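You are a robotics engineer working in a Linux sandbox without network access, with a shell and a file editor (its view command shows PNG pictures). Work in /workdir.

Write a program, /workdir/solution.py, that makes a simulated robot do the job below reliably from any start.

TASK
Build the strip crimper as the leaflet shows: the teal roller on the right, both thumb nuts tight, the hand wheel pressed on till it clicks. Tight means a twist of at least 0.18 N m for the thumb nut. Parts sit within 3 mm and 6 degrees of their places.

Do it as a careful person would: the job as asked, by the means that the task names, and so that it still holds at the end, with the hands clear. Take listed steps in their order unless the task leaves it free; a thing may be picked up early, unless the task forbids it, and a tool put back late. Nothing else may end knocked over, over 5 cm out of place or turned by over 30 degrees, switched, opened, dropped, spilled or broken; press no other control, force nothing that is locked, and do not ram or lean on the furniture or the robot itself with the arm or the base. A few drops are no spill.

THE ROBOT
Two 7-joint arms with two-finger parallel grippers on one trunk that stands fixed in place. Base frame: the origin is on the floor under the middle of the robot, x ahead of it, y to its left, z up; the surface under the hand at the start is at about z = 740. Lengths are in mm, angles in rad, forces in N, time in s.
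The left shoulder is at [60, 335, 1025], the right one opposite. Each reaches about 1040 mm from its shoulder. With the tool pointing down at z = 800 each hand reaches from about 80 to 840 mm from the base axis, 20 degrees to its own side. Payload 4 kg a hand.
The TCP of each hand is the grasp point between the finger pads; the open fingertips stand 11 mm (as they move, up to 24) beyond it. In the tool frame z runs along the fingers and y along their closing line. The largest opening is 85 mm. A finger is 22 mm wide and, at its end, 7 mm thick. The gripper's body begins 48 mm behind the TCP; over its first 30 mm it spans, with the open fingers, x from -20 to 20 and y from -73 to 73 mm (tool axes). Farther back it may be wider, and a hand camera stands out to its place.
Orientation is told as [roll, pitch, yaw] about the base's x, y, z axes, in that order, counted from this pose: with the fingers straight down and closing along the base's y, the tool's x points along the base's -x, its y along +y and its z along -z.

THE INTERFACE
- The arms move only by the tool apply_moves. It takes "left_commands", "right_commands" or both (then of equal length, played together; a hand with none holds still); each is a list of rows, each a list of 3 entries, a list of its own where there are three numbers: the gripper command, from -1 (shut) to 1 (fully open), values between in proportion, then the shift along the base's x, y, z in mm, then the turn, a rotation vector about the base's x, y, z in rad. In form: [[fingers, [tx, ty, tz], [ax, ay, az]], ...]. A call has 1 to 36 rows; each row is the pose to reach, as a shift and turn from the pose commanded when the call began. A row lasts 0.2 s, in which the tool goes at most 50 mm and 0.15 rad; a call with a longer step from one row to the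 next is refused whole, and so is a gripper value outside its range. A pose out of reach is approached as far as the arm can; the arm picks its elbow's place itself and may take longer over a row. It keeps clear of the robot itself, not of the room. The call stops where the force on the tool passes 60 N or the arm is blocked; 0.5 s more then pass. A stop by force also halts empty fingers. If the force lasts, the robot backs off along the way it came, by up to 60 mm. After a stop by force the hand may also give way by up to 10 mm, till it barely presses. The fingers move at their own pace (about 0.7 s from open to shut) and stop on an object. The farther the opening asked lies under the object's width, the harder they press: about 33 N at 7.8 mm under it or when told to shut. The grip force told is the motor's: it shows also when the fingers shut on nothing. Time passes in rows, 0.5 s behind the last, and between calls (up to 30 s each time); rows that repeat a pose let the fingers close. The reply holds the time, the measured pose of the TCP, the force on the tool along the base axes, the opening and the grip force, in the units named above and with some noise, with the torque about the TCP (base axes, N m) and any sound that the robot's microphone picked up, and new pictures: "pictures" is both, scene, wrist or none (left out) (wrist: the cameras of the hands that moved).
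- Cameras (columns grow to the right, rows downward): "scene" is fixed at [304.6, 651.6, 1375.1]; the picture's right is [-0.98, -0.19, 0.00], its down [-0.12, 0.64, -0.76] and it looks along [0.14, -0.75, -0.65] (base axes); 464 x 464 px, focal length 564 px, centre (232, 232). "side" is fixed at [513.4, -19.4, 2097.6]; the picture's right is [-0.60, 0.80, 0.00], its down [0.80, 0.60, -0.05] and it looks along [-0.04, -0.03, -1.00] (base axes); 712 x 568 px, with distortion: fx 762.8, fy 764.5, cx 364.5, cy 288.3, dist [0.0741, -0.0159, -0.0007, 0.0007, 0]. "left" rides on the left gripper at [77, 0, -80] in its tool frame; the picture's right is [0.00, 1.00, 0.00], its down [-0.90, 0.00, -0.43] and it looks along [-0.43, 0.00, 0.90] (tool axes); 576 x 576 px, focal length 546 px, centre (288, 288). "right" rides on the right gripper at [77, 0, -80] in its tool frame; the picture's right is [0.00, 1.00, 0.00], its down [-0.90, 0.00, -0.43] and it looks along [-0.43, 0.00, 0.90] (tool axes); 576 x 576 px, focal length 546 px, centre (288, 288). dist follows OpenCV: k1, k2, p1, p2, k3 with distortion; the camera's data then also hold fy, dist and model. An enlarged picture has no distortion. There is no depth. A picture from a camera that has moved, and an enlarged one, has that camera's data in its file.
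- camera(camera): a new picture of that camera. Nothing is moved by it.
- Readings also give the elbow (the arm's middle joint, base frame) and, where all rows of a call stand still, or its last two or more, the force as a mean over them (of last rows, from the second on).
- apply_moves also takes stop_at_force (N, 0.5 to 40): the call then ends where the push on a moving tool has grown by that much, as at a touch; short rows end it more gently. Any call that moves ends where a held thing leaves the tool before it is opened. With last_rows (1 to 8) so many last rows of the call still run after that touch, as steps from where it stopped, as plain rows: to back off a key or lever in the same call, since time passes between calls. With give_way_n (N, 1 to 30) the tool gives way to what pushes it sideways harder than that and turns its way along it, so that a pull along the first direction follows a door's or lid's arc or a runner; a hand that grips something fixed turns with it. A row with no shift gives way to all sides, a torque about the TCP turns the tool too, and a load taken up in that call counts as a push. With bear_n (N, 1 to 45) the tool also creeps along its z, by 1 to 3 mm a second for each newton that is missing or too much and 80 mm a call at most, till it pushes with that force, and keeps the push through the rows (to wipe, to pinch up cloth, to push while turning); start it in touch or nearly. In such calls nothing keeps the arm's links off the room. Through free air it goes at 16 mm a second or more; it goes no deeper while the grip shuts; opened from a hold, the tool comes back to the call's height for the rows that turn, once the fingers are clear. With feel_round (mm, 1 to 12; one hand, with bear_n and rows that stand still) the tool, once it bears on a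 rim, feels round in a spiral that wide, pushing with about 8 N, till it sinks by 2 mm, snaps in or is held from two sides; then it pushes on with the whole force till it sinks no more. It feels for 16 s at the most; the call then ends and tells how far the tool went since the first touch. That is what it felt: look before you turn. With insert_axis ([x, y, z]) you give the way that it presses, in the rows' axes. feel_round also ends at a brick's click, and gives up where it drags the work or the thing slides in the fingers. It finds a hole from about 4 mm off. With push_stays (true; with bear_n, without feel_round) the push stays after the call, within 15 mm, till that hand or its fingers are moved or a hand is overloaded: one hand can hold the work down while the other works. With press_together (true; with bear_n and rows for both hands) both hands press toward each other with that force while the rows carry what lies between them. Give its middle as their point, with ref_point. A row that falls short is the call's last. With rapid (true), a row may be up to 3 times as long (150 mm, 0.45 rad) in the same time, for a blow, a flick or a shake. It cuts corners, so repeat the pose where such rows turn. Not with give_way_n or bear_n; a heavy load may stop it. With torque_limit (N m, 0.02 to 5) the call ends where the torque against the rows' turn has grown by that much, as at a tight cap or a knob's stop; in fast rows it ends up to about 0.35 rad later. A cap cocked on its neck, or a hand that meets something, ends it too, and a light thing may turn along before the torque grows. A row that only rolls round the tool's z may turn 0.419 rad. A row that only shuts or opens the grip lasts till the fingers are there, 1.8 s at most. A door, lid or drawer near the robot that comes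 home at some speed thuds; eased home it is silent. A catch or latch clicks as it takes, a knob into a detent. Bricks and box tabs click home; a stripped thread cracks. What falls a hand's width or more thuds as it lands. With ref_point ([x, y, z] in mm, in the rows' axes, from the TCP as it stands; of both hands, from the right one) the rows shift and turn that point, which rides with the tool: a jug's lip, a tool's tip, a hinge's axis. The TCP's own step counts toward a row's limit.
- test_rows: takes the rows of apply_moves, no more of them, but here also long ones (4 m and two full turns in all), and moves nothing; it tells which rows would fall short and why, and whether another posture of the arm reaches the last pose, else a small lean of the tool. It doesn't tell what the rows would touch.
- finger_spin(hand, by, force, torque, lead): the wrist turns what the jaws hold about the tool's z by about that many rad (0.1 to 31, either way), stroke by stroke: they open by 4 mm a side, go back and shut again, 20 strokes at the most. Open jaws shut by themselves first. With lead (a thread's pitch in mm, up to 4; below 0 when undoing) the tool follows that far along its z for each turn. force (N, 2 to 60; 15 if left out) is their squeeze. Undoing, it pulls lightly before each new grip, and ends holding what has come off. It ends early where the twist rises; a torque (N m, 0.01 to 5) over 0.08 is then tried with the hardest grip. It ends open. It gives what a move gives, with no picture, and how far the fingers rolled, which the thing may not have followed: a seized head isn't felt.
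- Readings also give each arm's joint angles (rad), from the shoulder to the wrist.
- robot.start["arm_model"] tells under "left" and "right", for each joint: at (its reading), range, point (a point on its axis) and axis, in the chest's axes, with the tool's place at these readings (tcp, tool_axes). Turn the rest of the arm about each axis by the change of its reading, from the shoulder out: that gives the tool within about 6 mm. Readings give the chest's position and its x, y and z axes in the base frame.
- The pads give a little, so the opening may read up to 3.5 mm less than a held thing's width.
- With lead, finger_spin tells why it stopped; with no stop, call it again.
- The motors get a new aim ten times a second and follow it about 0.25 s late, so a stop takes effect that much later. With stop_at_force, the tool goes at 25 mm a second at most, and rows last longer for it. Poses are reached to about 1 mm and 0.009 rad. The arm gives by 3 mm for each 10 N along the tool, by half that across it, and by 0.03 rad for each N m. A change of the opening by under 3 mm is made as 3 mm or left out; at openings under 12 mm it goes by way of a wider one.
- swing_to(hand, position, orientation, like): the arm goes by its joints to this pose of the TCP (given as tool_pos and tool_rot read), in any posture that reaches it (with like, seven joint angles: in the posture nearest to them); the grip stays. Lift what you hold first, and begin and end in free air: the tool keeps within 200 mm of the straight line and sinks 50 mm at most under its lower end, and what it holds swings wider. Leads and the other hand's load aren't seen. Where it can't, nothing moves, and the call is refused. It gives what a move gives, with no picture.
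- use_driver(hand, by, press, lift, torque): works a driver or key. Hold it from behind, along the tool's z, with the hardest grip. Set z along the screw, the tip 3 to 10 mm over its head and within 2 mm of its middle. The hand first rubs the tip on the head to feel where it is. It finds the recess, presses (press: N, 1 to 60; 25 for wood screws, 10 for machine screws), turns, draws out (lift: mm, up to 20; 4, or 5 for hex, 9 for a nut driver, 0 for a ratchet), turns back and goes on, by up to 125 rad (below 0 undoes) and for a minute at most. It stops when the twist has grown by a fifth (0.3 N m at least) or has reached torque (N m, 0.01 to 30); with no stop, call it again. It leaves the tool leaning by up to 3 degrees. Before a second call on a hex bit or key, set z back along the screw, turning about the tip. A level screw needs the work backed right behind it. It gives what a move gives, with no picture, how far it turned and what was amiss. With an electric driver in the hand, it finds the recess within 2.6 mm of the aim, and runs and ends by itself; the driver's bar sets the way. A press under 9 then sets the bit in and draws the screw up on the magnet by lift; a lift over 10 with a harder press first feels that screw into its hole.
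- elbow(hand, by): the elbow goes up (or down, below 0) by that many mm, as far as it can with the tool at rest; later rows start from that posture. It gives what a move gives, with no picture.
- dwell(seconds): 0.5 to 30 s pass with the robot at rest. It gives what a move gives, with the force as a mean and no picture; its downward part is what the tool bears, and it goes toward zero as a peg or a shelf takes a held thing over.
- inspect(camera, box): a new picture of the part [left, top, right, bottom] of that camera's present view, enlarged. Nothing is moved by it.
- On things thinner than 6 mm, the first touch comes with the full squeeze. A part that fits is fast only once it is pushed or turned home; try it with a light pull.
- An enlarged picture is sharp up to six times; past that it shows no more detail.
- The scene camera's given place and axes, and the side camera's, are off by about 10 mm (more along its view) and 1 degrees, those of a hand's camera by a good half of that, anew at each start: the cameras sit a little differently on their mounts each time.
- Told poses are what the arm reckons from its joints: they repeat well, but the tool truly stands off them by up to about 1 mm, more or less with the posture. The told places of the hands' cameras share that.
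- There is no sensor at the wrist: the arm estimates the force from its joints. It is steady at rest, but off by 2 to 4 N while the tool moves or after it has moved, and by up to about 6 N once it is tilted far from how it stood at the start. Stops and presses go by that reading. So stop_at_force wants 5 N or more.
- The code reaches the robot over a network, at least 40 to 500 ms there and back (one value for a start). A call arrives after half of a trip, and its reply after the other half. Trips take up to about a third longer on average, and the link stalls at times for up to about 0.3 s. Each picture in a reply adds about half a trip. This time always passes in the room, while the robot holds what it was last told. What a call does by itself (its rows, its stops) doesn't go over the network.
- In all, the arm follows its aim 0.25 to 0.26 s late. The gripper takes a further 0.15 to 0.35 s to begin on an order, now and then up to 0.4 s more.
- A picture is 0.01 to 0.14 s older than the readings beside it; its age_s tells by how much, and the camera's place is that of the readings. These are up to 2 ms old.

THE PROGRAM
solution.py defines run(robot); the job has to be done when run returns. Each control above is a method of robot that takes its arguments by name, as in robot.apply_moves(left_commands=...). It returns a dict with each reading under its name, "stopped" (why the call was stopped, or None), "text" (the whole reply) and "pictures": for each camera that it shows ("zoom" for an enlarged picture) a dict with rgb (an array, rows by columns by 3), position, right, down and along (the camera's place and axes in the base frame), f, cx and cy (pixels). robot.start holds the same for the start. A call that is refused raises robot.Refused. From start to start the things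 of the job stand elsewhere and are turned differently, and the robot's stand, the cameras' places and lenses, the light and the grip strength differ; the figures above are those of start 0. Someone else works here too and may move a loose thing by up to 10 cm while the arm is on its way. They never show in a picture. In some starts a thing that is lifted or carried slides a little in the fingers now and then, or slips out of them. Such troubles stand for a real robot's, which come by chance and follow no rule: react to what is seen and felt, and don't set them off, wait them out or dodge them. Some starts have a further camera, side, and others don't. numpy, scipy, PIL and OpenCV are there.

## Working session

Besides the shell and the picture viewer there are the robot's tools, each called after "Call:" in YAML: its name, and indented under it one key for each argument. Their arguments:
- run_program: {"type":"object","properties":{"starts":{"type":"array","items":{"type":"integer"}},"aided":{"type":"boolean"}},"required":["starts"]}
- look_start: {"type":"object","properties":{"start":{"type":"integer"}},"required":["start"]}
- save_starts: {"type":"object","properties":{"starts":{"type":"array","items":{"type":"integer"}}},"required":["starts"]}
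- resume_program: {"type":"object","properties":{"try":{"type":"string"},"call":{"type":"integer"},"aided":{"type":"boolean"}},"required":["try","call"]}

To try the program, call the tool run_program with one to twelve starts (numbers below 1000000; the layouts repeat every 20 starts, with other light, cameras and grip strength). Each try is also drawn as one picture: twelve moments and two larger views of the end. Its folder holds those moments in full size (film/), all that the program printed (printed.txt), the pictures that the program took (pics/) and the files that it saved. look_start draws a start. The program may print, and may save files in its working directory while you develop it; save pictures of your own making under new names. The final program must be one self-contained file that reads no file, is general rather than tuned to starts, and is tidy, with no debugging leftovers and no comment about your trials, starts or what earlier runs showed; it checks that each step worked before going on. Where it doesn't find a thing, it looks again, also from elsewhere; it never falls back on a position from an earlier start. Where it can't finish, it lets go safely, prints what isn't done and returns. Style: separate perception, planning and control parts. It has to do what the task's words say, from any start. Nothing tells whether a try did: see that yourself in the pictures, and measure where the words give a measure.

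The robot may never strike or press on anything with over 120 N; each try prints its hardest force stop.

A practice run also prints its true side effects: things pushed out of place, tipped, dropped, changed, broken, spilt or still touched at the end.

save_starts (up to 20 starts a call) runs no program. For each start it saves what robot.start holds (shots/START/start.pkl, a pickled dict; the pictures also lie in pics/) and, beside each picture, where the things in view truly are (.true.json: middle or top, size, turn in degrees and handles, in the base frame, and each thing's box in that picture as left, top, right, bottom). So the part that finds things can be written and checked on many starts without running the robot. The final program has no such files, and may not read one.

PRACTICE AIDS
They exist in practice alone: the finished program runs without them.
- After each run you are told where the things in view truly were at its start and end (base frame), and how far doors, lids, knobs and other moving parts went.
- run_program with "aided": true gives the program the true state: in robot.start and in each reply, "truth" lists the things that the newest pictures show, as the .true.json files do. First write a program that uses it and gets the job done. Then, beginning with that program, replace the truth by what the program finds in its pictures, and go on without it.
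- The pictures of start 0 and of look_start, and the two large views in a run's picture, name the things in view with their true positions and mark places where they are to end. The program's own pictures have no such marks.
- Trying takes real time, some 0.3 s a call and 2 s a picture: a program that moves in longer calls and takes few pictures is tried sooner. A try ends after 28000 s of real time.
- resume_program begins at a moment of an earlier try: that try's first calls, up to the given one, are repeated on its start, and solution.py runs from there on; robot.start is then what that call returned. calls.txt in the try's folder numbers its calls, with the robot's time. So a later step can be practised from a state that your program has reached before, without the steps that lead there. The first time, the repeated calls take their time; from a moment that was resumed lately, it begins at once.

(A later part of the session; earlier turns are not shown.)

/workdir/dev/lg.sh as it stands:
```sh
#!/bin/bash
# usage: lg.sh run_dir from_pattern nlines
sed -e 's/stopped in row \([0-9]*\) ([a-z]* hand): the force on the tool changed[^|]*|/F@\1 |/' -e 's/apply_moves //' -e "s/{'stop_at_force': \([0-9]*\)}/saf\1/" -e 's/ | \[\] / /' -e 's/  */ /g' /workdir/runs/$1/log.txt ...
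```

Call:
run_program:
  starts: [21,23,26,28,32,33,34,35]
  aided: true

```text
start 21: the program ran to its end; ended at 2100 s after 1023 calls; force stops 0; side effects: none; picture: runs/023_start21/film.png
truly, at the start (base frame, mm): crimper base middle [385.0, 16.0, 775.0], turned -122.0 degrees; axle pin middle [470.0, 340.0, 772.0], turned -90.0 degrees; thick washer middle [470.0, 246.0, 758.0], turned -90.0 degrees; spacer middle [604.0, -264.0, 753.0], turned -10.0 degrees; slotted strip guide middle [330.0, 330.0, 767.0], turned -90.0 degrees; axle pin middle [470.0, 295.0, 772.0], turned -90.0 degrees; thick washer middle [470.0, 208.0, 758.0], turned -90.0 degrees; spacer middle [395.0, -215.0, 761.0], turned -90.0 degrees; slotted strip guide middle [242.0, -28.0, 759.0], turned 170.0 degrees; short fluted roller middle [584.0, 362.0, 751.0], turned 58.0 degrees; necked fluted roller middle [412.0, 212.0, 771.0], turned -47.0 degrees; top plate middle [465.0, -230.0, 762.0], turned -90.0 degrees; thumb nut middle [242.0, -87.0, 746.0], turned 129.0 degrees; thumb nut middle [233.0, -159.0, 746.0], turned 172.0 degrees; hand wheel middle [355.0, -288.0, 759.0], turned -90.0 degrees; board of rollers middle [400.0, 280.0, 751.0], turned -90.0 degrees
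truly, at the end (base frame, mm): crimper base middle [385.0, 16.0, 775.0], turned -122.0 degrees; axle pin middle [375.0, 1.0, 773.0], turned -166.0 degrees; thick washer middle [394.0, 30.0, 766.0], turned 27.0 degrees; spacer middle [415.0, 65.0, 777.0], turned 33.0 degrees; slotted strip guide middle [354.0, 35.0, 768.0], turned -122.0 degrees; axle pin middle [394.0, 31.0, 773.0], turned -150.0 degrees; thick washer middle [375.0, 1.0, 766.0], turned -159.0 degrees; spacer middle [354.0, -33.0, 777.0], turned -48.0 degrees; slotted strip guide middle [415.0, -3.0, 768.0], turned -122.0 degrees; short fluted roller middle [394.0, 31.0, 779.0], turned -43.0 degrees; necked fluted roller middle [375.0, 2.0, 791.0], turned -145.0 degrees; top plate middle [384.0, 16.0, 793.0], turned -122.0 degrees; thumb nut middle [416.0, 65.0, 802.0], turned 131.0 degrees; thumb nut middle [354.0, -33.0, 802.0], turned -174.0 degrees; hand wheel middle [375.0, 2.0, 816.0], turned -72.0 degrees; board of rollers middle [400.0, 280.0, 751.0], turned -90.0 degrees
The crimper is built.

start 23: the program ran to its end; ended at 2588 s after 1145 calls; force stops 0; side effects: none; picture: runs/023_start23/film.png
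truly, at the start (base frame, mm): crimper base middle [486.0, -63.0, 775.0], turned -94.0 degrees; axle pin middle [502.0, 247.0, 772.0], turned -100.0 degrees; thick washer middle [485.0, 155.0, 758.0], turned -100.0 degrees; spacer middle [323.0, -326.0, 748.0], turned -82.0 degrees; slotted strip guide middle [362.0, 262.0, 767.0], turned -100.0 degrees; axle pin middle [494.0, 203.0, 772.0], turned -100.0 degrees; thick washer middle [479.0, 117.0, 758.0], turned -100.0 degrees; spacer middle [445.0, -303.0, 761.0], turned -83.0 degrees; slotted strip guide middle [597.0, 278.0, 759.0], turned 46.0 degrees; short fluted roller middle [403.0, 275.0, 759.0], turned 171.0 degrees; necked fluted roller middle [408.0, 112.0, 771.0], turned 20.0 degrees; top plate middle [517.0, -310.0, 762.0], turned -83.0 degrees; thumb nut middle [296.0, -153.0, 746.0], turned 172.0 degrees; thumb nut middle [290.0, -369.0, 746.0], turned -170.0 degrees; hand wheel middle [414.0, -381.0, 759.0], turned -83.0 degrees; board of frame parts middle [452.0, -318.0, 750.0], turned -83.0 degrees
truly, at the end (base frame, mm): crimper base middle [486.0, -64.0, 775.0], turned -94.0 degrees; axle pin middle [485.0, -81.0, 773.0], turned -149.0 degrees; thick washer middle [485.0, -81.0, 766.0], turned -73.0 degrees; spacer middle [490.0, -6.0, 777.0], turned 99.0 degrees; slotted strip guide middle [450.0, -61.0, 768.0], turned 85.0 degrees; axle pin middle [488.0, -46.0, 773.0], turned -129.0 degrees; thick washer middle [487.0, -46.0, 766.0], turned -59.0 degrees; spacer middle [482.0, -121.0, 777.0], turned -22.0 degrees; slotted strip guide middle [522.0, -66.0, 768.0], turned 86.0 degrees; short fluted roller middle [488.0, -47.0, 779.0], turned 111.0 degrees; necked fluted roller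 middle [485.0, -81.0, 791.0], turned -110.0 degrees; top plate middle [486.0, -64.0, 793.0], turned -95.0 degrees; thumb nut middle [491.0, -6.0, 802.0], turned 173.0 degrees; thumb nut middle [482.0, -122.0, 802.0], turned -142.0 degrees; hand wheel middle [485.0, -81.0, 816.0], turned -44.0 degrees; board of frame parts middle [452.0, -318.0, 750.0], turned -83.0 degrees
The crimper is built.

start 26: the program ran to its end; ended at 2988 s after 1300 calls; force stops 0; side effects: none; picture: runs/023_start26/film.png
truly, at the start (base frame, mm): crimper base middle [485.0, -177.0, 775.0], turned -86.0 degrees; axle pin middle [524.0, 139.0, 772.0], turned -93.0 degrees; thick washer middle [519.0, 45.0, 758.0], turned -93.0 degrees; spacer middle [289.0, -273.0, 753.0], turned 174.0 degrees; slotted strip guide middle [384.0, 137.0, 767.0], turned -93.0 degrees; axle pin middle [522.0, 94.0, 772.0], turned -93.0 degrees; thick washer middle [517.0, 7.0, 758.0], turned -93.0 degrees; spacer middle [445.0, -415.0, 761.0], turned -90.0 degrees; slotted strip guide middle [292.0, 82.0, 759.0], turned -61.0 degrees; short fluted roller middle [499.0, 191.0, 756.0], turned 142.0 degrees; necked fluted roller middle [453.0, 1.0, 771.0], turned -66.0 degrees; top plate middle [515.0, -430.0, 762.0], turned -90.0 degrees; thumb nut middle [285.0, -320.0, 746.0], turned 17.0 degrees; thumb nut middle [314.0, -400.0, 746.0], turned 127.0 degrees; hand wheel middle [405.0, -488.0, 759.0], turned -90.0 degrees; board of frame parts middle [450.0, -430.0, 750.0], turned -90.0 degrees
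truly, at the end (base frame, mm): crimper base middle [484.0, -177.0, 775.0], turned -86.0 degrees; axle pin middle [483.0, -160.0, 773.0], turned -75.0 degrees; thick washer middle [484.0, -160.0, 766.0], turned -89.0 degrees; spacer middle [489.0, -234.0, 777.0], turned 141.0 degrees; slotted strip guide middle [448.0, -179.0, 768.0], turned -86.0 degrees; axle pin middle [486.0, -194.0, 773.0], turned 74.0 degrees; thick washer middle [486.0, -194.0, 766.0], turned 116.0 degrees; spacer middle [480.0, -119.0, 777.0], turned -12.0 degrees; slotted strip guide middle [521.0, -174.0, 768.0], turned -86.0 degrees; short fluted roller middle [483.0, -160.0, 779.0], turned -34.0 degrees; necked fluted roller middle [485.0, -195.0, 791.0], turned 7.0 degrees; top plate middle [484.0, -177.0, 793.0], turned -86.0 degrees; thumb nut middle [480.0, -119.0, 802.0], turned -5.0 degrees; thumb nut middle [489.0, -235.0, 802.0], turned 120.0 degrees; hand wheel middle [485.0, -195.0, 816.0], turned -33.0 degrees; board of frame parts middle [450.0, -430.0, 750.0], turned -90.0 degrees
The crimper is built.

start 28: the program ran to its end; ended at 2208 s after 1120 calls; force stops 0; side effects: none; picture: runs/023_start28/film.png
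truly, at the start (base frame, mm): crimper base middle [462.0, -10.0, 775.0], turned -68.0 degrees; axle pin middle [511.0, 288.0, 772.0], turned -90.0 degrees; thick washer middle [511.0, 194.0, 758.0], turned -90.0 degrees; spacer middle [577.0, -361.0, 748.0], turned -88.0 degrees; slotted strip guide middle [371.0, 280.0, 767.0], turned -90.0 degrees; axle pin middle [511.0, 243.0, 772.0], turned -90.0 degrees; thick washer middle [510.0, 156.0, 758.0], turned -90.0 degrees; spacer middle [445.0, -265.0, 761.0], turned -90.0 degrees; slotted strip guide middle [625.0, 218.0, 759.0], turned 59.0 degrees; short fluted roller middle [515.0, 386.0, 751.0], turned -64.0 degrees; necked fluted roller middle [434.0, 284.0, 771.0], turned -168.0 degrees; top plate middle [515.0, -280.0, 762.0], turned -90.0 degrees; thumb nut middle [287.0, -147.0, 746.0], turned -18.0 degrees; thumb nut middle [303.0, -201.0, 746.0], turned 71.0 degrees; hand wheel middle [302.0, -347.0, 751.0], turned -156.0 degrees; board of frame parts middle [450.0, -280.0, 750.0], turned -90.0 degrees
truly, at the end (base frame, mm): crimper base middle [461.0, -10.0, 775.0], turned -69.0 degrees; axle pin middle [468.0, -26.0, 773.0], turned -129.0 degrees; thick washer middle [468.0, -26.0, 766.0], turned -40.0 degrees; spacer middle [482.0, -64.0, 777.0], turned -76.0 degrees; slotted strip guide middle [428.0, -23.0, 768.0], turned 111.0 degrees; axle pin middle [455.0, 6.0, 773.0], turned -114.0 degrees; thick washer middle [455.0, 6.0, 766.0], turned -38.0 degrees; spacer middle [440.0, 43.0, 777.0], turned -24.0 degrees; slotted strip guide middle [495.0, 3.0, 768.0], turned 111.0 degrees; short fluted roller middle [455.0, 6.0, 779.0], turned -146.0 degrees; necked fluted roller middle [468.0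, -26.0, 791.0], turned 96.0 degrees; top plate middle [462.0, -10.0, 793.0], turned -69.0 degrees; thumb nut middle [440.0, 44.0, 802.0], turned -37.0 degrees; thumb nut middle [483.0, -64.0, 802.0], turned -107.0 degrees; hand wheel middle [468.0, -26.0, 816.0], turned -139.0 degrees; board of frame parts middle [450.0, -280.0, 750.0], turned -90.0 degrees
The crimper is built.

start 32: the program ran to its end; ended at 1865 s after 776 calls; force stops 0; side effects: none; picture: runs/023_start32/film.png
truly, at the start (base frame, mm): crimper base middle [478.0, 16.0, 775.0], turned -87.0 degrees; axle pin middle [513.0, 324.0, 772.0], turned -92.0 degrees; thick washer middle [509.0, 230.0, 758.0], turned -92.0 degrees; spacer middle [285.0, -17.0, 753.0], turned -78.0 degrees; slotted strip guide middle [373.0, 319.0, 767.0], turned -92.0 degrees; axle pin middle [511.0, 279.0, 772.0], turned -92.0 degrees; thick washer middle [508.0, 192.0, 758.0], turned -92.0 degrees; spacer middle [445.0, -215.0, 761.0], turned -90.0 degrees; slotted strip guide middle [288.0, 297.0, 759.0], turned 52.0 degrees; short fluted roller middle [439.0, 419.0, 751.0], turned 5.0 degrees; necked fluted roller middle [424.0, 202.0, 771.0], turned 4.0 degrees; top plate middle [515.0, -230.0, 762.0], turned -90.0 degrees; thumb nut middle [286.0, -71.0, 746.0], turned 101.0 degrees; thumb nut middle [380.0, -224.0, 754.0], turned -90.0 degrees; hand wheel middle [405.0, -288.0, 759.0], turned -90.0 degrees; board of frame parts middle [450.0, -230.0, 750.0], turned -90.0 degrees
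truly, at the end (base frame, mm): crimper base middle [478.0, 17.0, 775.0], turned -87.0 degrees; axle pin middle [477.0, 34.0, 773.0], turned -174.0 degrees; thick washer middle [479.0, 0.0, 766.0], turned -59.0 degrees; spacer middle [475.0, 75.0, 777.0], turned -75.0 degrees; slotted strip guide middle [514.0, 19.0, 768.0], turned -87.0 degrees; axle pin middle [479.0, 0.0, 773.0], turned -150.0 degrees; thick washer middle [477.0, 34.0, 766.0], turned -69.0 degrees; spacer middle [481.0, -41.0, 777.0], turned -42.0 degrees; slotted strip guide middle [442.0, 15.0, 768.0], turned -87.0 degrees; short fluted roller middle [477.0, 34.0, 779.0], turned -113.0 degrees; necked fluted roller middle [479.0, 0.0, 791.0], turned 106.0 degrees; top plate middle [477.0, 17.0, 793.0], turned -87.0 degrees; thumb nut middle [475.0, 75.0, 802.0], turned 92.0 degrees; thumb nut middle [481.0, -41.0, 802.0], turned -105.0 degrees; hand wheel middle [479.0, 0.0, 816.0], turned -77.0 degrees; board of rollers middle [440.0, 267.0, 751.0], turned -92.0 degrees
The crimper is built.

start 33: the program ran to its end; ended at 1712 s after 792 calls; force stops 0; side effects: none; picture: runs/023_start33/film.png
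truly, at the start (base frame, mm): crimper base middle [482.0, -46.0, 775.0], turned -101.0 degrees; axle pin middle [574.0, 231.0, 772.0], turned -92.0 degrees; thick washer middle [570.0, 138.0, 758.0], turned -92.0 degrees; spacer middle [684.0, -365.0, 753.0], turned 94.0 degrees; slotted strip guide middle [433.0, 227.0, 767.0], turned -92.0 degrees; axle pin middle [572.0, 186.0, 772.0], turned -92.0 degrees; thick washer middle [569.0, 100.0, 758.0], turned -92.0 degrees; spacer middle [495.0, -315.0, 761.0], turned -90.0 degrees; slotted strip guide middle [356.0, 154.0, 746.0], turned -95.0 degrees; short fluted roller middle [461.0, 357.0, 751.0], turned -48.0 degrees; necked fluted roller middle [523.0, 117.0, 771.0], turned 176.0 degrees; top plate middle [565.0, -330.0, 762.0], turned -90.0 degrees; thumb nut middle [382.0, -283.0, 750.0], turned 145.0 degrees; thumb nut middle [430.0, -324.0, 754.0], turned -90.0 degrees; hand wheel middle [455.0, -388.0, 759.0], turned -90.0 degrees; board of rollers middle [501.0, 174.0, 751.0], turned -92.0 degrees
truly, at the end (base frame, mm): crimper base middle [482.0, -46.0, 775.0], turned -101.0 degrees; axle pin middle [479.0, -63.0, 773.0], turned -133.0 degrees; thick washer middle [486.0, -29.0, 766.0], turned 122.0 degrees; spacer middle [471.0, -103.0, 777.0], turned -111.0 degrees; slotted strip guide middle [518.0, -53.0, 768.0], turned -101.0 degrees; axle pin middle [486.0, -29.0, 773.0], turned -12.0 degrees; thick washer middle [479.0, -63.0, 766.0], turned -119.0 degrees; spacer middle [494.0, 11.0, 777.0], turned -70.0 degrees; slotted strip guide middle [447.0, -39.0, 768.0], turned 78.0 degrees; short fluted roller middle [485.0, -28.0, 779.0], turned -152.0 degrees; necked fluted roller middle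 [479.0, -62.0, 791.0], turned 113.0 degrees; top plate middle [483.0, -46.0, 793.0], turned -101.0 degrees; thumb nut middle [471.0, -103.0, 802.0], turned 74.0 degrees; thumb nut middle [494.0, 11.0, 802.0], turned -82.0 degrees; hand wheel middle [479.0, -62.0, 816.0], turned -52.0 degrees; board of frame parts middle [500.0, -330.0, 750.0], turned -90.0 degrees
The crimper is built.

start 34: the program ran to its end; ended at 1546 s after 905 calls; force stops 0; side effects: none; picture: runs/023_start34/film.png
truly, at the start (base frame, mm): crimper base middle [570.0, -23.0, 775.0], turned -80.0 degrees; axle pin middle [624.0, 270.0, 772.0], turned -91.0 degrees; thick washer middle [622.0, 176.0, 758.0], turned -91.0 degrees; spacer middle [505.0, -413.0, 753.0], turned 79.0 degrees; slotted strip guide middle [484.0, 263.0, 767.0], turned -91.0 degrees; axle pin middle [623.0, 225.0, 772.0], turned -91.0 degrees; thick washer middle [622.0, 138.0, 758.0], turned -91.0 degrees; spacer middle [545.0, -265.0, 761.0], turned -90.0 degrees; slotted strip guide middle [409.0, 244.0, 759.0], turned -97.0 degrees; short fluted roller middle [558.0, 379.0, 751.0], turned -110.0 degrees; necked fluted roller middle [558.0, 145.0, 771.0], turned 30.0 degrees; top plate middle [615.0, -280.0, 762.0], turned -90.0 degrees; thumb nut middle [390.0, -213.0, 746.0], turned 102.0 degrees; thumb nut middle [480.0, -274.0, 754.0], turned -90.0 degrees; hand wheel middle [505.0, -338.0, 759.0], turned -90.0 degrees; board of frame parts middle [550.0, -280.0, 750.0], turned -90.0 degrees
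truly, at the end (base frame, mm): crimper base middle [570.0, -23.0, 775.0], turned -80.0 degrees; axle pin middle [639.0, 81.0, 744.0], turned -21.0 degrees; thick washer middle [622.0, 177.0, 758.0], turned -91.0 degrees; spacer middle [505.0, -413.0, 753.0], turned 79.0 degrees; slotted strip guide middle [484.0, 264.0, 767.0], turned -91.0 degrees; axle pin middle [567.0, -6.0, 773.0], turned -111.0 degrees; thick washer middle [622.0, 127.0, 756.0], turned -87.0 degrees; spacer middle [545.0, -265.0, 761.0], turned -90.0 degrees; slotted strip guide middle [409.0, 244.0, 759.0], turned -97.0 degrees; short fluted roller middle [558.0, 379.0, 751.0], turned -110.0 degrees; necked fluted roller middle [558.0, 145.0, 771.0], turned 30.0 degrees; top plate middle [615.0, -280.0, 762.0], turned -90.0 degrees; thumb nut middle [390.0, -213.0, 746.0], turned 102.0 degrees; thumb nut middle [480.0, -274.0, 754.0], turned -90.0 degrees; hand wheel middle [505.0, -338.0, 759.0], turned -90.0 degrees; board of frame parts middle [550.0, -280.0, 750.0], turned -90.0 degrees
Not done: right axle pin, left washer, right washer, yellow roller, teal roller, far strip guide, near strip guide, left spacer, right spacer, top plate, left thumb nut, right thumb nut, hand wheel

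start 35: the program ran to its end; ended at 2360 s after 1202 calls; force stops 0; side effects: crimper wheel on the floor; picture: runs/023_start35/film.png
truly, at the start (base frame, mm): crimper base middle [471.0, -55.0, 775.0], turned -128.0 degrees; axle pin middle [523.0, 254.0, 772.0], turned -78.0 degrees; thick washer middle [542.0, 162.0, 758.0], turned -78.0 degrees; spacer middle [404.0, -482.0, 753.0], turned -16.0 degrees; slotted strip guide middle [387.0, 216.0, 767.0], turned -78.0 degrees; axle pin middle [532.0, 210.0, 772.0], turned -78.0 degrees; thick washer middle [549.0, 125.0, 758.0], turned -78.0 degrees; spacer middle [445.0, -315.0, 761.0], turned -90.0 degrees; slotted strip guide middle [359.0, 294.0, 746.0], turned -20.0 degrees; short fluted roller middle [436.0, 230.0, 759.0], turned 5.0 degrees; necked fluted roller middle [469.0, 86.0, 771.0], turned -153.0 degrees; top plate middle [515.0, -330.0, 762.0], turned -90.0 degrees; thumb nut middle [320.0, -247.0, 746.0], turned -56.0 degrees; thumb nut middle [294.0, -307.0, 746.0], turned 155.0 degrees; hand wheel middle [305.0, -384.0, 751.0], turned -50.0 degrees; board of rollers middle [466.0, 181.0, 751.0], turned -78.0 degrees
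truly, at the end (base frame, mm): crimper base middle [470.0, -55.0, 775.0], turned -128.0 degrees; axle pin middle [460.0, -69.0, 773.0], turned -139.0 degrees; thick washer middle [460.0, -69.0, 766.0], turned -102.0 degrees; spacer middle [434.0, -101.0, 777.0], turned 177.0 degrees; slotted strip guide middle [498.0, -78.0, 768.0], turned -128.0 degrees; axle pin middle [481.0, -42.0, 773.0], turned -162.0 degrees; thick washer middle [481.0, -41.0, 766.0], turned -87.0 degrees; spacer middle [506.0, -10.0, 777.0], turned -54.0 degrees; slotted strip guide middle [442.0, -33.0, 768.0], turned 52.0 degrees; short fluted roller middle [481.0, -41.0, 779.0], turned -103.0 degrees; necked fluted roller middle [460.0, -69.0, 791.0], turned 141.0 degrees; top plate middle [470.0, -55.0, 793.0], turned -128.0 degrees; thumb nut middle [506.0, -10.0, 802.0], turned 58.0 degrees; thumb nut middle [434.0, -101.0, 802.0], turned 164.0 degrees; hand wheel middle [-528.0, -435.0, 11.0], turned -45.0 degrees; board of frame parts middle [450.0, -330.0, 750.0], turned -90.0 degrees
Not done: hand wheel
```

```bash
cd /workdir; for s in 21 23 26 28 32 33 34 35; do echo "--- $s"; grep "PRINT\|DROPPED" runs/023_start$s/log.txt | grep -v "test drop" | cut -c1-140 | head -24; done
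```

```text
--- 21
[191 327s] DROPPED pin at [470. 340. 846.]
[316 546s] PRINT right washer: the left arm was stopped: stopped in row 4 (left hand): the held thing left the tool; the commanded pose is n
[365 617s] PRINT right washer: the fingers missed the washer
[432 718s] PRINT right washer: the left arm was stopped: stopped in row 4 (left hand): the held thing left the tool; the commanded pose is n
[515 852s] PRINT yellow roller: the left arm was stopped: stopped in row 7 (left hand): the held thing left the tool; the commanded pose is 
[567 934s] DROPPED yellow roller at [490. 125. 840.]
[714 1205s] DROPPED guide at [461. 430. 840.]
[843 1438s] DROPPED plate at [ 445. -104.  833.]
[1023 2100s] PRINT The crimper is built.
--- 23
[404 830s] DROPPED spacer at [ 495. -146.  842.]
[466 944s] PRINT left spacer: the right arm was stopped: stopped in row 3 (right hand): the held thing left the tool; the commanded pose is 
[525 1050s] PRINT left spacer: the fingers met something beside the spacer
[589 1166s] PRINT left spacer: the fingers met something beside the spacer
[642 1264s] PRINT left spacer: the right arm was stopped: stopped in row 13 (right hand): the held thing left the tool; the commanded pose i
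[726 1435s] PRINT left spacer: the spot for the spacer is not free
[903 1790s] DROPPED plate at [ 502. -107.  833.]
[977 1913s] PRINT top plate: the top plate is not on its seat
[1145 2588s] PRINT The crimper is built.
--- 26
[191 393s] DROPPED pin at [511. -74. 853.]
[338 696s] DROPPED washer at [517.   6. 796.]
[561 1182s] DROPPED spacer at [ 458. -241.  842.]
[682 1424s] PRINT top plate: the right arm was stopped: stopped in row 6 (right hand): the held thing left the tool; the commanded pose is n
[736 1521s] DROPPED plate at [ 519. -340.  799.]
[818 1666s] PRINT top plate: the top plate is not on its seat
[898 1827s] DROPPED nut at [ 398. -334.  836.]
[990 2194s] PRINT right thumb nut: the right arm was stopped: stopped in row 12 (right hand): the held thing left the tool; the commanded po
[1100 2410s] PRINT right thumb nut: the right arm was stopped: stopped in row 4 (right hand): the held thing left the tool; the commanded po
[1300 2988s] PRINT The crimper is built.
--- 28
[310 529s] DROPPED teal roller at [433. 283. 816.]
[389 659s] DROPPED guide at [443. 180. 847.]
[480 812s] PRINT near strip guide: the right arm was stopped: stopped in row 3 (right hand): the held thing left the tool; the commanded pos
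[628 1062s] DROPPED spacer at [ 575. -362.  837.]
[690 1148s] PRINT right spacer: the spacer is no longer where it was
[880 1645s] DROPPED nut at [ 302. -202.  835.]
[937 1730s] PRINT right thumb nut: the fingers met something beside the nut
[1120 2208s] PRINT The crimper is built.
--- 32
[198 369s] PRINT left axle pin: the left arm was stopped: stopped in row 3 (left hand): the held thing left the tool; the commanded pose is 
[298 562s] DROPPED washer at [477.  34. 834.]
[424 802s] DROPPED teal roller at [471.  66. 852.]
[776 1865s] PRINT The crimper is built.
--- 33
[196 323s] DROPPED pin at [487. -28. 854.]
[511 874s] DROPPED spacer at [ 497. -314.  836.]
[678 1358s] DROPPED nut at [ 384. -282.  802.]
[792 1712s] PRINT The crimper is built.
--- 34
[209 377s] DROPPED pin at [617.  95. 852.]
[266 466s] PRINT right axle pin: the pin is no longer where it was
[327 567s] PRINT right axle pin: no pin was found
[401 687s] PRINT right axle pin: no pin was found
[472 804s] PRINT right axle pin: the pin cannot be gripped where it lies
[527 896s] PRINT right axle pin: no pin was found
[593 1012s] PRINT right axle pin: no pin was found
[639 1086s] PRINT right axle pin: the pin cannot be gripped where it lies
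[695 1195s] PRINT right axle pin: the pin is no longer where it was
[768 1315s] PRINT right axle pin: no pin was found
[821 1401s] PRINT right axle pin: no pin was found
[896 1530s] PRINT right axle pin: the pin is no longer where it was
[905 1546s] PRINT Not done: right axle pin, left washer, right washer, yellow roller, teal roller, far strip guide, near strip guide, left s
--- 35
[325 594s] DROPPED teal roller at [469.  85. 831.]
[440 790s] PRINT near strip guide: the left arm was stopped: stopped in row 1 (left hand): the held thing left the tool; the commanded pose 
[577 1046s] DROPPED spacer at [ 402. -482.  843.]
[722 1302s] DROPPED nut at [ 318. -248.  828.]
[862 1910s] DROPPED wheel at [ 303. -384.  818.]
[903 1960s] PRINT hand wheel: no wheel was found
[933 2000s] PRINT hand wheel: no wheel was found
[962 2038s] PRINT hand wheel: no wheel was found
[991 2076s] PRINT hand wheel: no wheel was found
[1022 2118s] PRINT hand wheel: no wheel was found
[1052 2156s] PRINT hand wheel: no wheel was found
[1082 2196s] PRINT hand wheel: no wheel was found
[1111 2233s] PRINT hand wheel: no wheel was found
[1140 2270s] PRINT hand wheel: no wheel was found
[1171 2313s] PRINT hand wheel: no wheel was found
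[1201 2353s] PRINT hand wheel: no wheel was found
[1202 2360s] PRINT Not done: hand wheel
```

```bash
cd /workdir; dev/lg.sh 023_start34 "===== right axle" 75 170
```

```text
[197 347s] ===== right axle pin rss 323
[197 347s] pick left pin [625. 272. 772.] cost 0.0 open 21 yaw,tilt (-3.14, array([ 0., -0., 0.]))
[201 360s] d026 confirm pin 0.79 [-0.4 0.4 0. 0.1 -0. 0.2] ERR [ 0.4 0.9 -0.5] truetilt 0
[203 364s] d027 confirm pin 0.69 [ 0. 0.1 -0. 0. -0. 0.1] ERR [ 0.4 1. -0.5] truetilt 0
[205 370s] take True 8.0 8
[207 373s] d028 held pin 0.73 [-0. -0.1 31.2] d [-0. -0.1 0. -0.2 0.2 0. ] ERR [-0.2 0.2 0. ] truetilt 0 
[207 373s] target (array([574., -39., 774.]), np.float64(0.0))
[209 377s] DROPPED pin at [617. 95. 852.]
[209 377s] PRINT right axle pin: test drop
[211 380s] ===== right axle pin rss 323
[243 422s] SURVEY s029
[243 422s] fixtures [('leaflet', [764.0, 13.0], -98), ('roller board', [553.0, 214.0], -91), ('frame board', [552.0, -280.0], -90), ('base', [572.0, -22.0], -80)]
[243 422s] sightings pin [[639, 82], [558, 36], [623, 124], [579, -79], [501, 11], [341, 366], [484, 37]]
[248 432s] d030 part pin 0.00 [624.2 272.8 770.3] tilt 0.0 ERR [-14.8 191.8 26.3] truetilt 90
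[252 439s] d031 part pin 0.00 [623.5 227.8 770.2] tilt 0.0 ERR [-15.5 146.8 26.2] truetilt 90
[256 446s] d032 part pin 0.50 [639.5 83.2 744. ] tilt 90.0 ERR [0.5 2.2 0. ] truetilt 90
[256 446s] pick left pin [640. 83. 744.] cost 13.3 open 21 yaw,tilt (-1.94, array([-0.57, 0.22, 0. ]))
[264 462s] d033 confirm pin 0.40 [ 0.3 -3.1 0.1 -0. 0. 1.4] ERR [ 0.9 -0.8 0. ] truetilt 90
[266 466s] d034 confirm pin 0.31 [-0.1 -0.9 0. 0. -0. -1.4] ERR [ 0.7 -1.7 0. ] truetilt 90
[266 466s] PRINT right axle pin: the pin is no longer where it was
[269 472s] ===== right axle pin rss 350
[304 518s] SURVEY s035
[304 518s] fixtures [('leaflet', [765.0, 15.0], -98), ('roller board', [553.0, 214.0], -91), ('frame board', [552.0, -279.0], -90), ('base', [572.0, -22.0], -80)]
[304 518s] sightings pin [[558, 34], [639, 82], [623, 124], [576, -73], [520, -103], [515, -75], [376, -619]]
[308 527s] d036 part pin 0.25 [559.2 35.8 784.7] tilt 4.1 ERR [-7.8 41.8 11.7] truetilt 0
[314 540s] d037 part pin 0.30 [612.3 120.6 790. ] tilt 19.3 ERR [-26.7 39.6 46. ] truetilt 90
[319 552s] d038 part pin 0.29 [582.5 -78.9 782.1] tilt 0.3 ERR [ 15.5 -72.9 9.1] truetilt 0
[323 559s] d039 part pin 0.15 [529.3 -86.9 756.8] tilt 70.3 ERR [-37.7 -80.9 -16.2] truetilt 0
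[327 567s] d040 part pin 0.00 [515.1 -75.2 764. ] tilt 0.0 ERR [-51.9 -69.2 -9. ] truetilt 0
[327 567s] PRINT right axle pin: no pin was found
[329 572s] ===== right axle pin rss 350
[357 606s] SURVEY s041
[357 606s] fixtures [('leaflet', [764.0, 14.0], -98), ('roller board', [553.0, 214.0], -91), ('frame board', [552.0, -279.0], -90), ('base', [572.0, -22.0], -80)]
[357 606s] sightings nut []
[357 606s] sightings pin [[556, 40], [638, 83], [621, 124], [580, -81], [733, -210], [525, -110], [606, 30]]
[367 626s] elbow {'hand': 'right', 'by': 200} | | ['right hand out of reach, approached as far as the arm can: row 1'] F [-0.9, -0.1, -1.0] T [0.16, -0.26, 0.06] P [672.0
[369 629s] d042 part pin 0.34 [ 746.2 -191.3 768.6] tilt 33.5 ERR [ 179.2 -185.3 -4.4] truetilt 0
[377 646s] elbow {'hand': 'right', 'by': 200} | | ['right hand out of reach, approached as far as the arm can: row 1'] F [-1.2, 1.4, -1.6] T [-0.35, -0.14, 0.04] P [523.3
[378 646s] d043 part pin 0.00 [605.9 30.3 786. ] tilt 0.0 ERR [38.9 36.3 13. ] truetilt 0
[383 655s] d044 part pin 0.00 [ 393.8 -208.2 747.8] tilt 0.0 ERR [-173.2 -202.2 -25.2] truetilt 0
[389 666s] d045 part pin 0.00 [617.2 293.2 784. ] tilt 0.0 ERR [-21.8 212.2 40. ] truetilt 90
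[399 685s] elbow {'hand': 'left', 'by': 200} | | ['left hand out of reach, approached as far as the arm can: row 1'] F [-0.5, 0.5, 0.8] T [-0.07, 0.06, 0.07] P [632.4, 59
[401 687s] d046 part pin 0.14 [710.4 605.2 749.6] tilt 79.8 ERR [ 71.4 524.2 5.6] truetilt 90
[401 687s] PRINT right axle pin: no pin was found
[403 693s] ===== right axle pin rss 350
[410 705s] elbow {'hand': 'left', 'by': 200} | | ['left hand out of reach, approached as far as the arm can: row 1'] F [0.3, -0.1, -0.2] T [0.08, 0.13, -0.02] P [509.1, 9
[414 711s] elbow {'hand': 'left', 'by': 200} | | ['left hand out of reach, approached as far as the arm can: row 1'] F [-1.3, 0.8, 0.2] T [-0.14, -0.06, 0.03] P [370.4, -
[441 745s] SURVEY s047
[441 745s] fixtures [('leaflet', [765.0, 14.0], -98), ('roller board', [553.0, 214.0], -91), ('frame board', [552.0, -279.0], -90), ('base', [572.0, -22.0], -80)]
[441 745s] sightings nut [[390, -212]]
[446 755s] d048 part nut 0.80 [ 391.2 -213.3 746.6] tilt 0.7 ERR [ 1.2 -0.3 0.6] truetilt 0
[446 755s] sightings pin [[639, 83], [556, 37], [623, 124], [576, -76], [324, -390], [494, 27], [514, -104]]
[451 764s] d049 part pin 0.08 [ 354.7 -374.7 766.6] tilt 22.7 ERR [-212.3 -368.7 -6.4] truetilt 0
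[456 774s] d050 part pin 0.00 [493.9 27.3 764. ] tilt 0.0 ERR [-73.1 33.3 -9. ] truetilt 0
[464 791s] d051 part pin 0.18 [337.2 340.9 776.2] tilt 50.2 ERR [-301.8 259.9 32.2] truetilt 90
[468 797s] d052 part pin 0.00 [340.6 217.4 746. ] tilt 0.0 ERR [-226.4 223.4 -27. ] truetilt 0
[472 804s] d053 part pin 0.67 [508.4 20.4 753.6] tilt 90.0 ERR [-58.6 26.4 -19.4] truetilt 0
[472 804s] PRINT right axle pin: the pin cannot be gripped where it lies
[474 814s] ===== right axle pin rss 357
[479 822s] elbow {'hand': 'left', 'by': 200} | | ['left hand out of reach, approached as far as the arm can: row 1'] F [0.2, 0.1, -0.8] T [-0.01, 0.13, -0.1] P [379.5, 50
[505 852s] SURVEY s054
[505 852s] fixtures [('leaflet', [764.0, 14.0], -98), ('roller board', [553.0, 214.0], -91), ('frame board', [552.0, -279.0], -90), ('base', [572.0, -22.0], -80)]
[505 852s] sightings pin [[639, 83], [558, 35], [577, -77], [622, 124], [525, -112], [616, -235], [601, -68]]
[509 861s] d055 part pin 0.00 [ 615.6 -234.6 788. ] tilt 0.0 ERR [ 48.6 -228.6 15. ] truetilt 0
[513 868s] d056 part pin 0.11 [577.5 -73.4 800.9] tilt 13.7 ERR [ 10.5 -67.4 27.9] truetilt 0
[519 881s] d057 part pin 0.26 [621.1 163.4 759.4] tilt 85.1 ERR [-17.9 82.4 15.4] truetilt 90
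[523 889s] d058 part pin 0.00 [624. 273. 770.4] tilt 0.0 ERR [-15. 192. 26.4] truetilt 90
[527 896s] d059 part pin 0.00 [623.4 228. 770.4] tilt 0.0 ERR [-15.6 147. 26.4] truetilt 90
[527 896s] PRINT right axle pin: no pin was found
[529 901s] ===== right axle pin rss 357
[558 936s] SURVEY s060
[558 936s] fixtures [('leaflet', [765.0, 14.0], -98), ('roller board', [553.0, 214.0], -91), ('frame board', [552.0, -279.0], -90), ('base', [572.0, -22.0], -80)]
[558 936s] sightings pin [[558, 35], [639, 82], [623, 124], [495, 13], [579, -79], [342, 366], [789, -205]]
[562 947s] d061 part pin 0.00 [495.2 12.9 764. ] tilt 0.0 ERR [-71.8 18.9 -9. ] truetilt 0
[569 962s] d062 part pin 0.32 [335.1 376.1 759.4] tilt 93.4 ERR [-303.9 295.1 15.4] truetilt 90
[582 990s] elbow {'hand': 'right', 'by': 200} | | ['right hand out of reach, approached as far as the arm can: row 1'] F [-1.1, 0.8, -0.9] T [-0.08, -0.33, -0.11] P [739.
```

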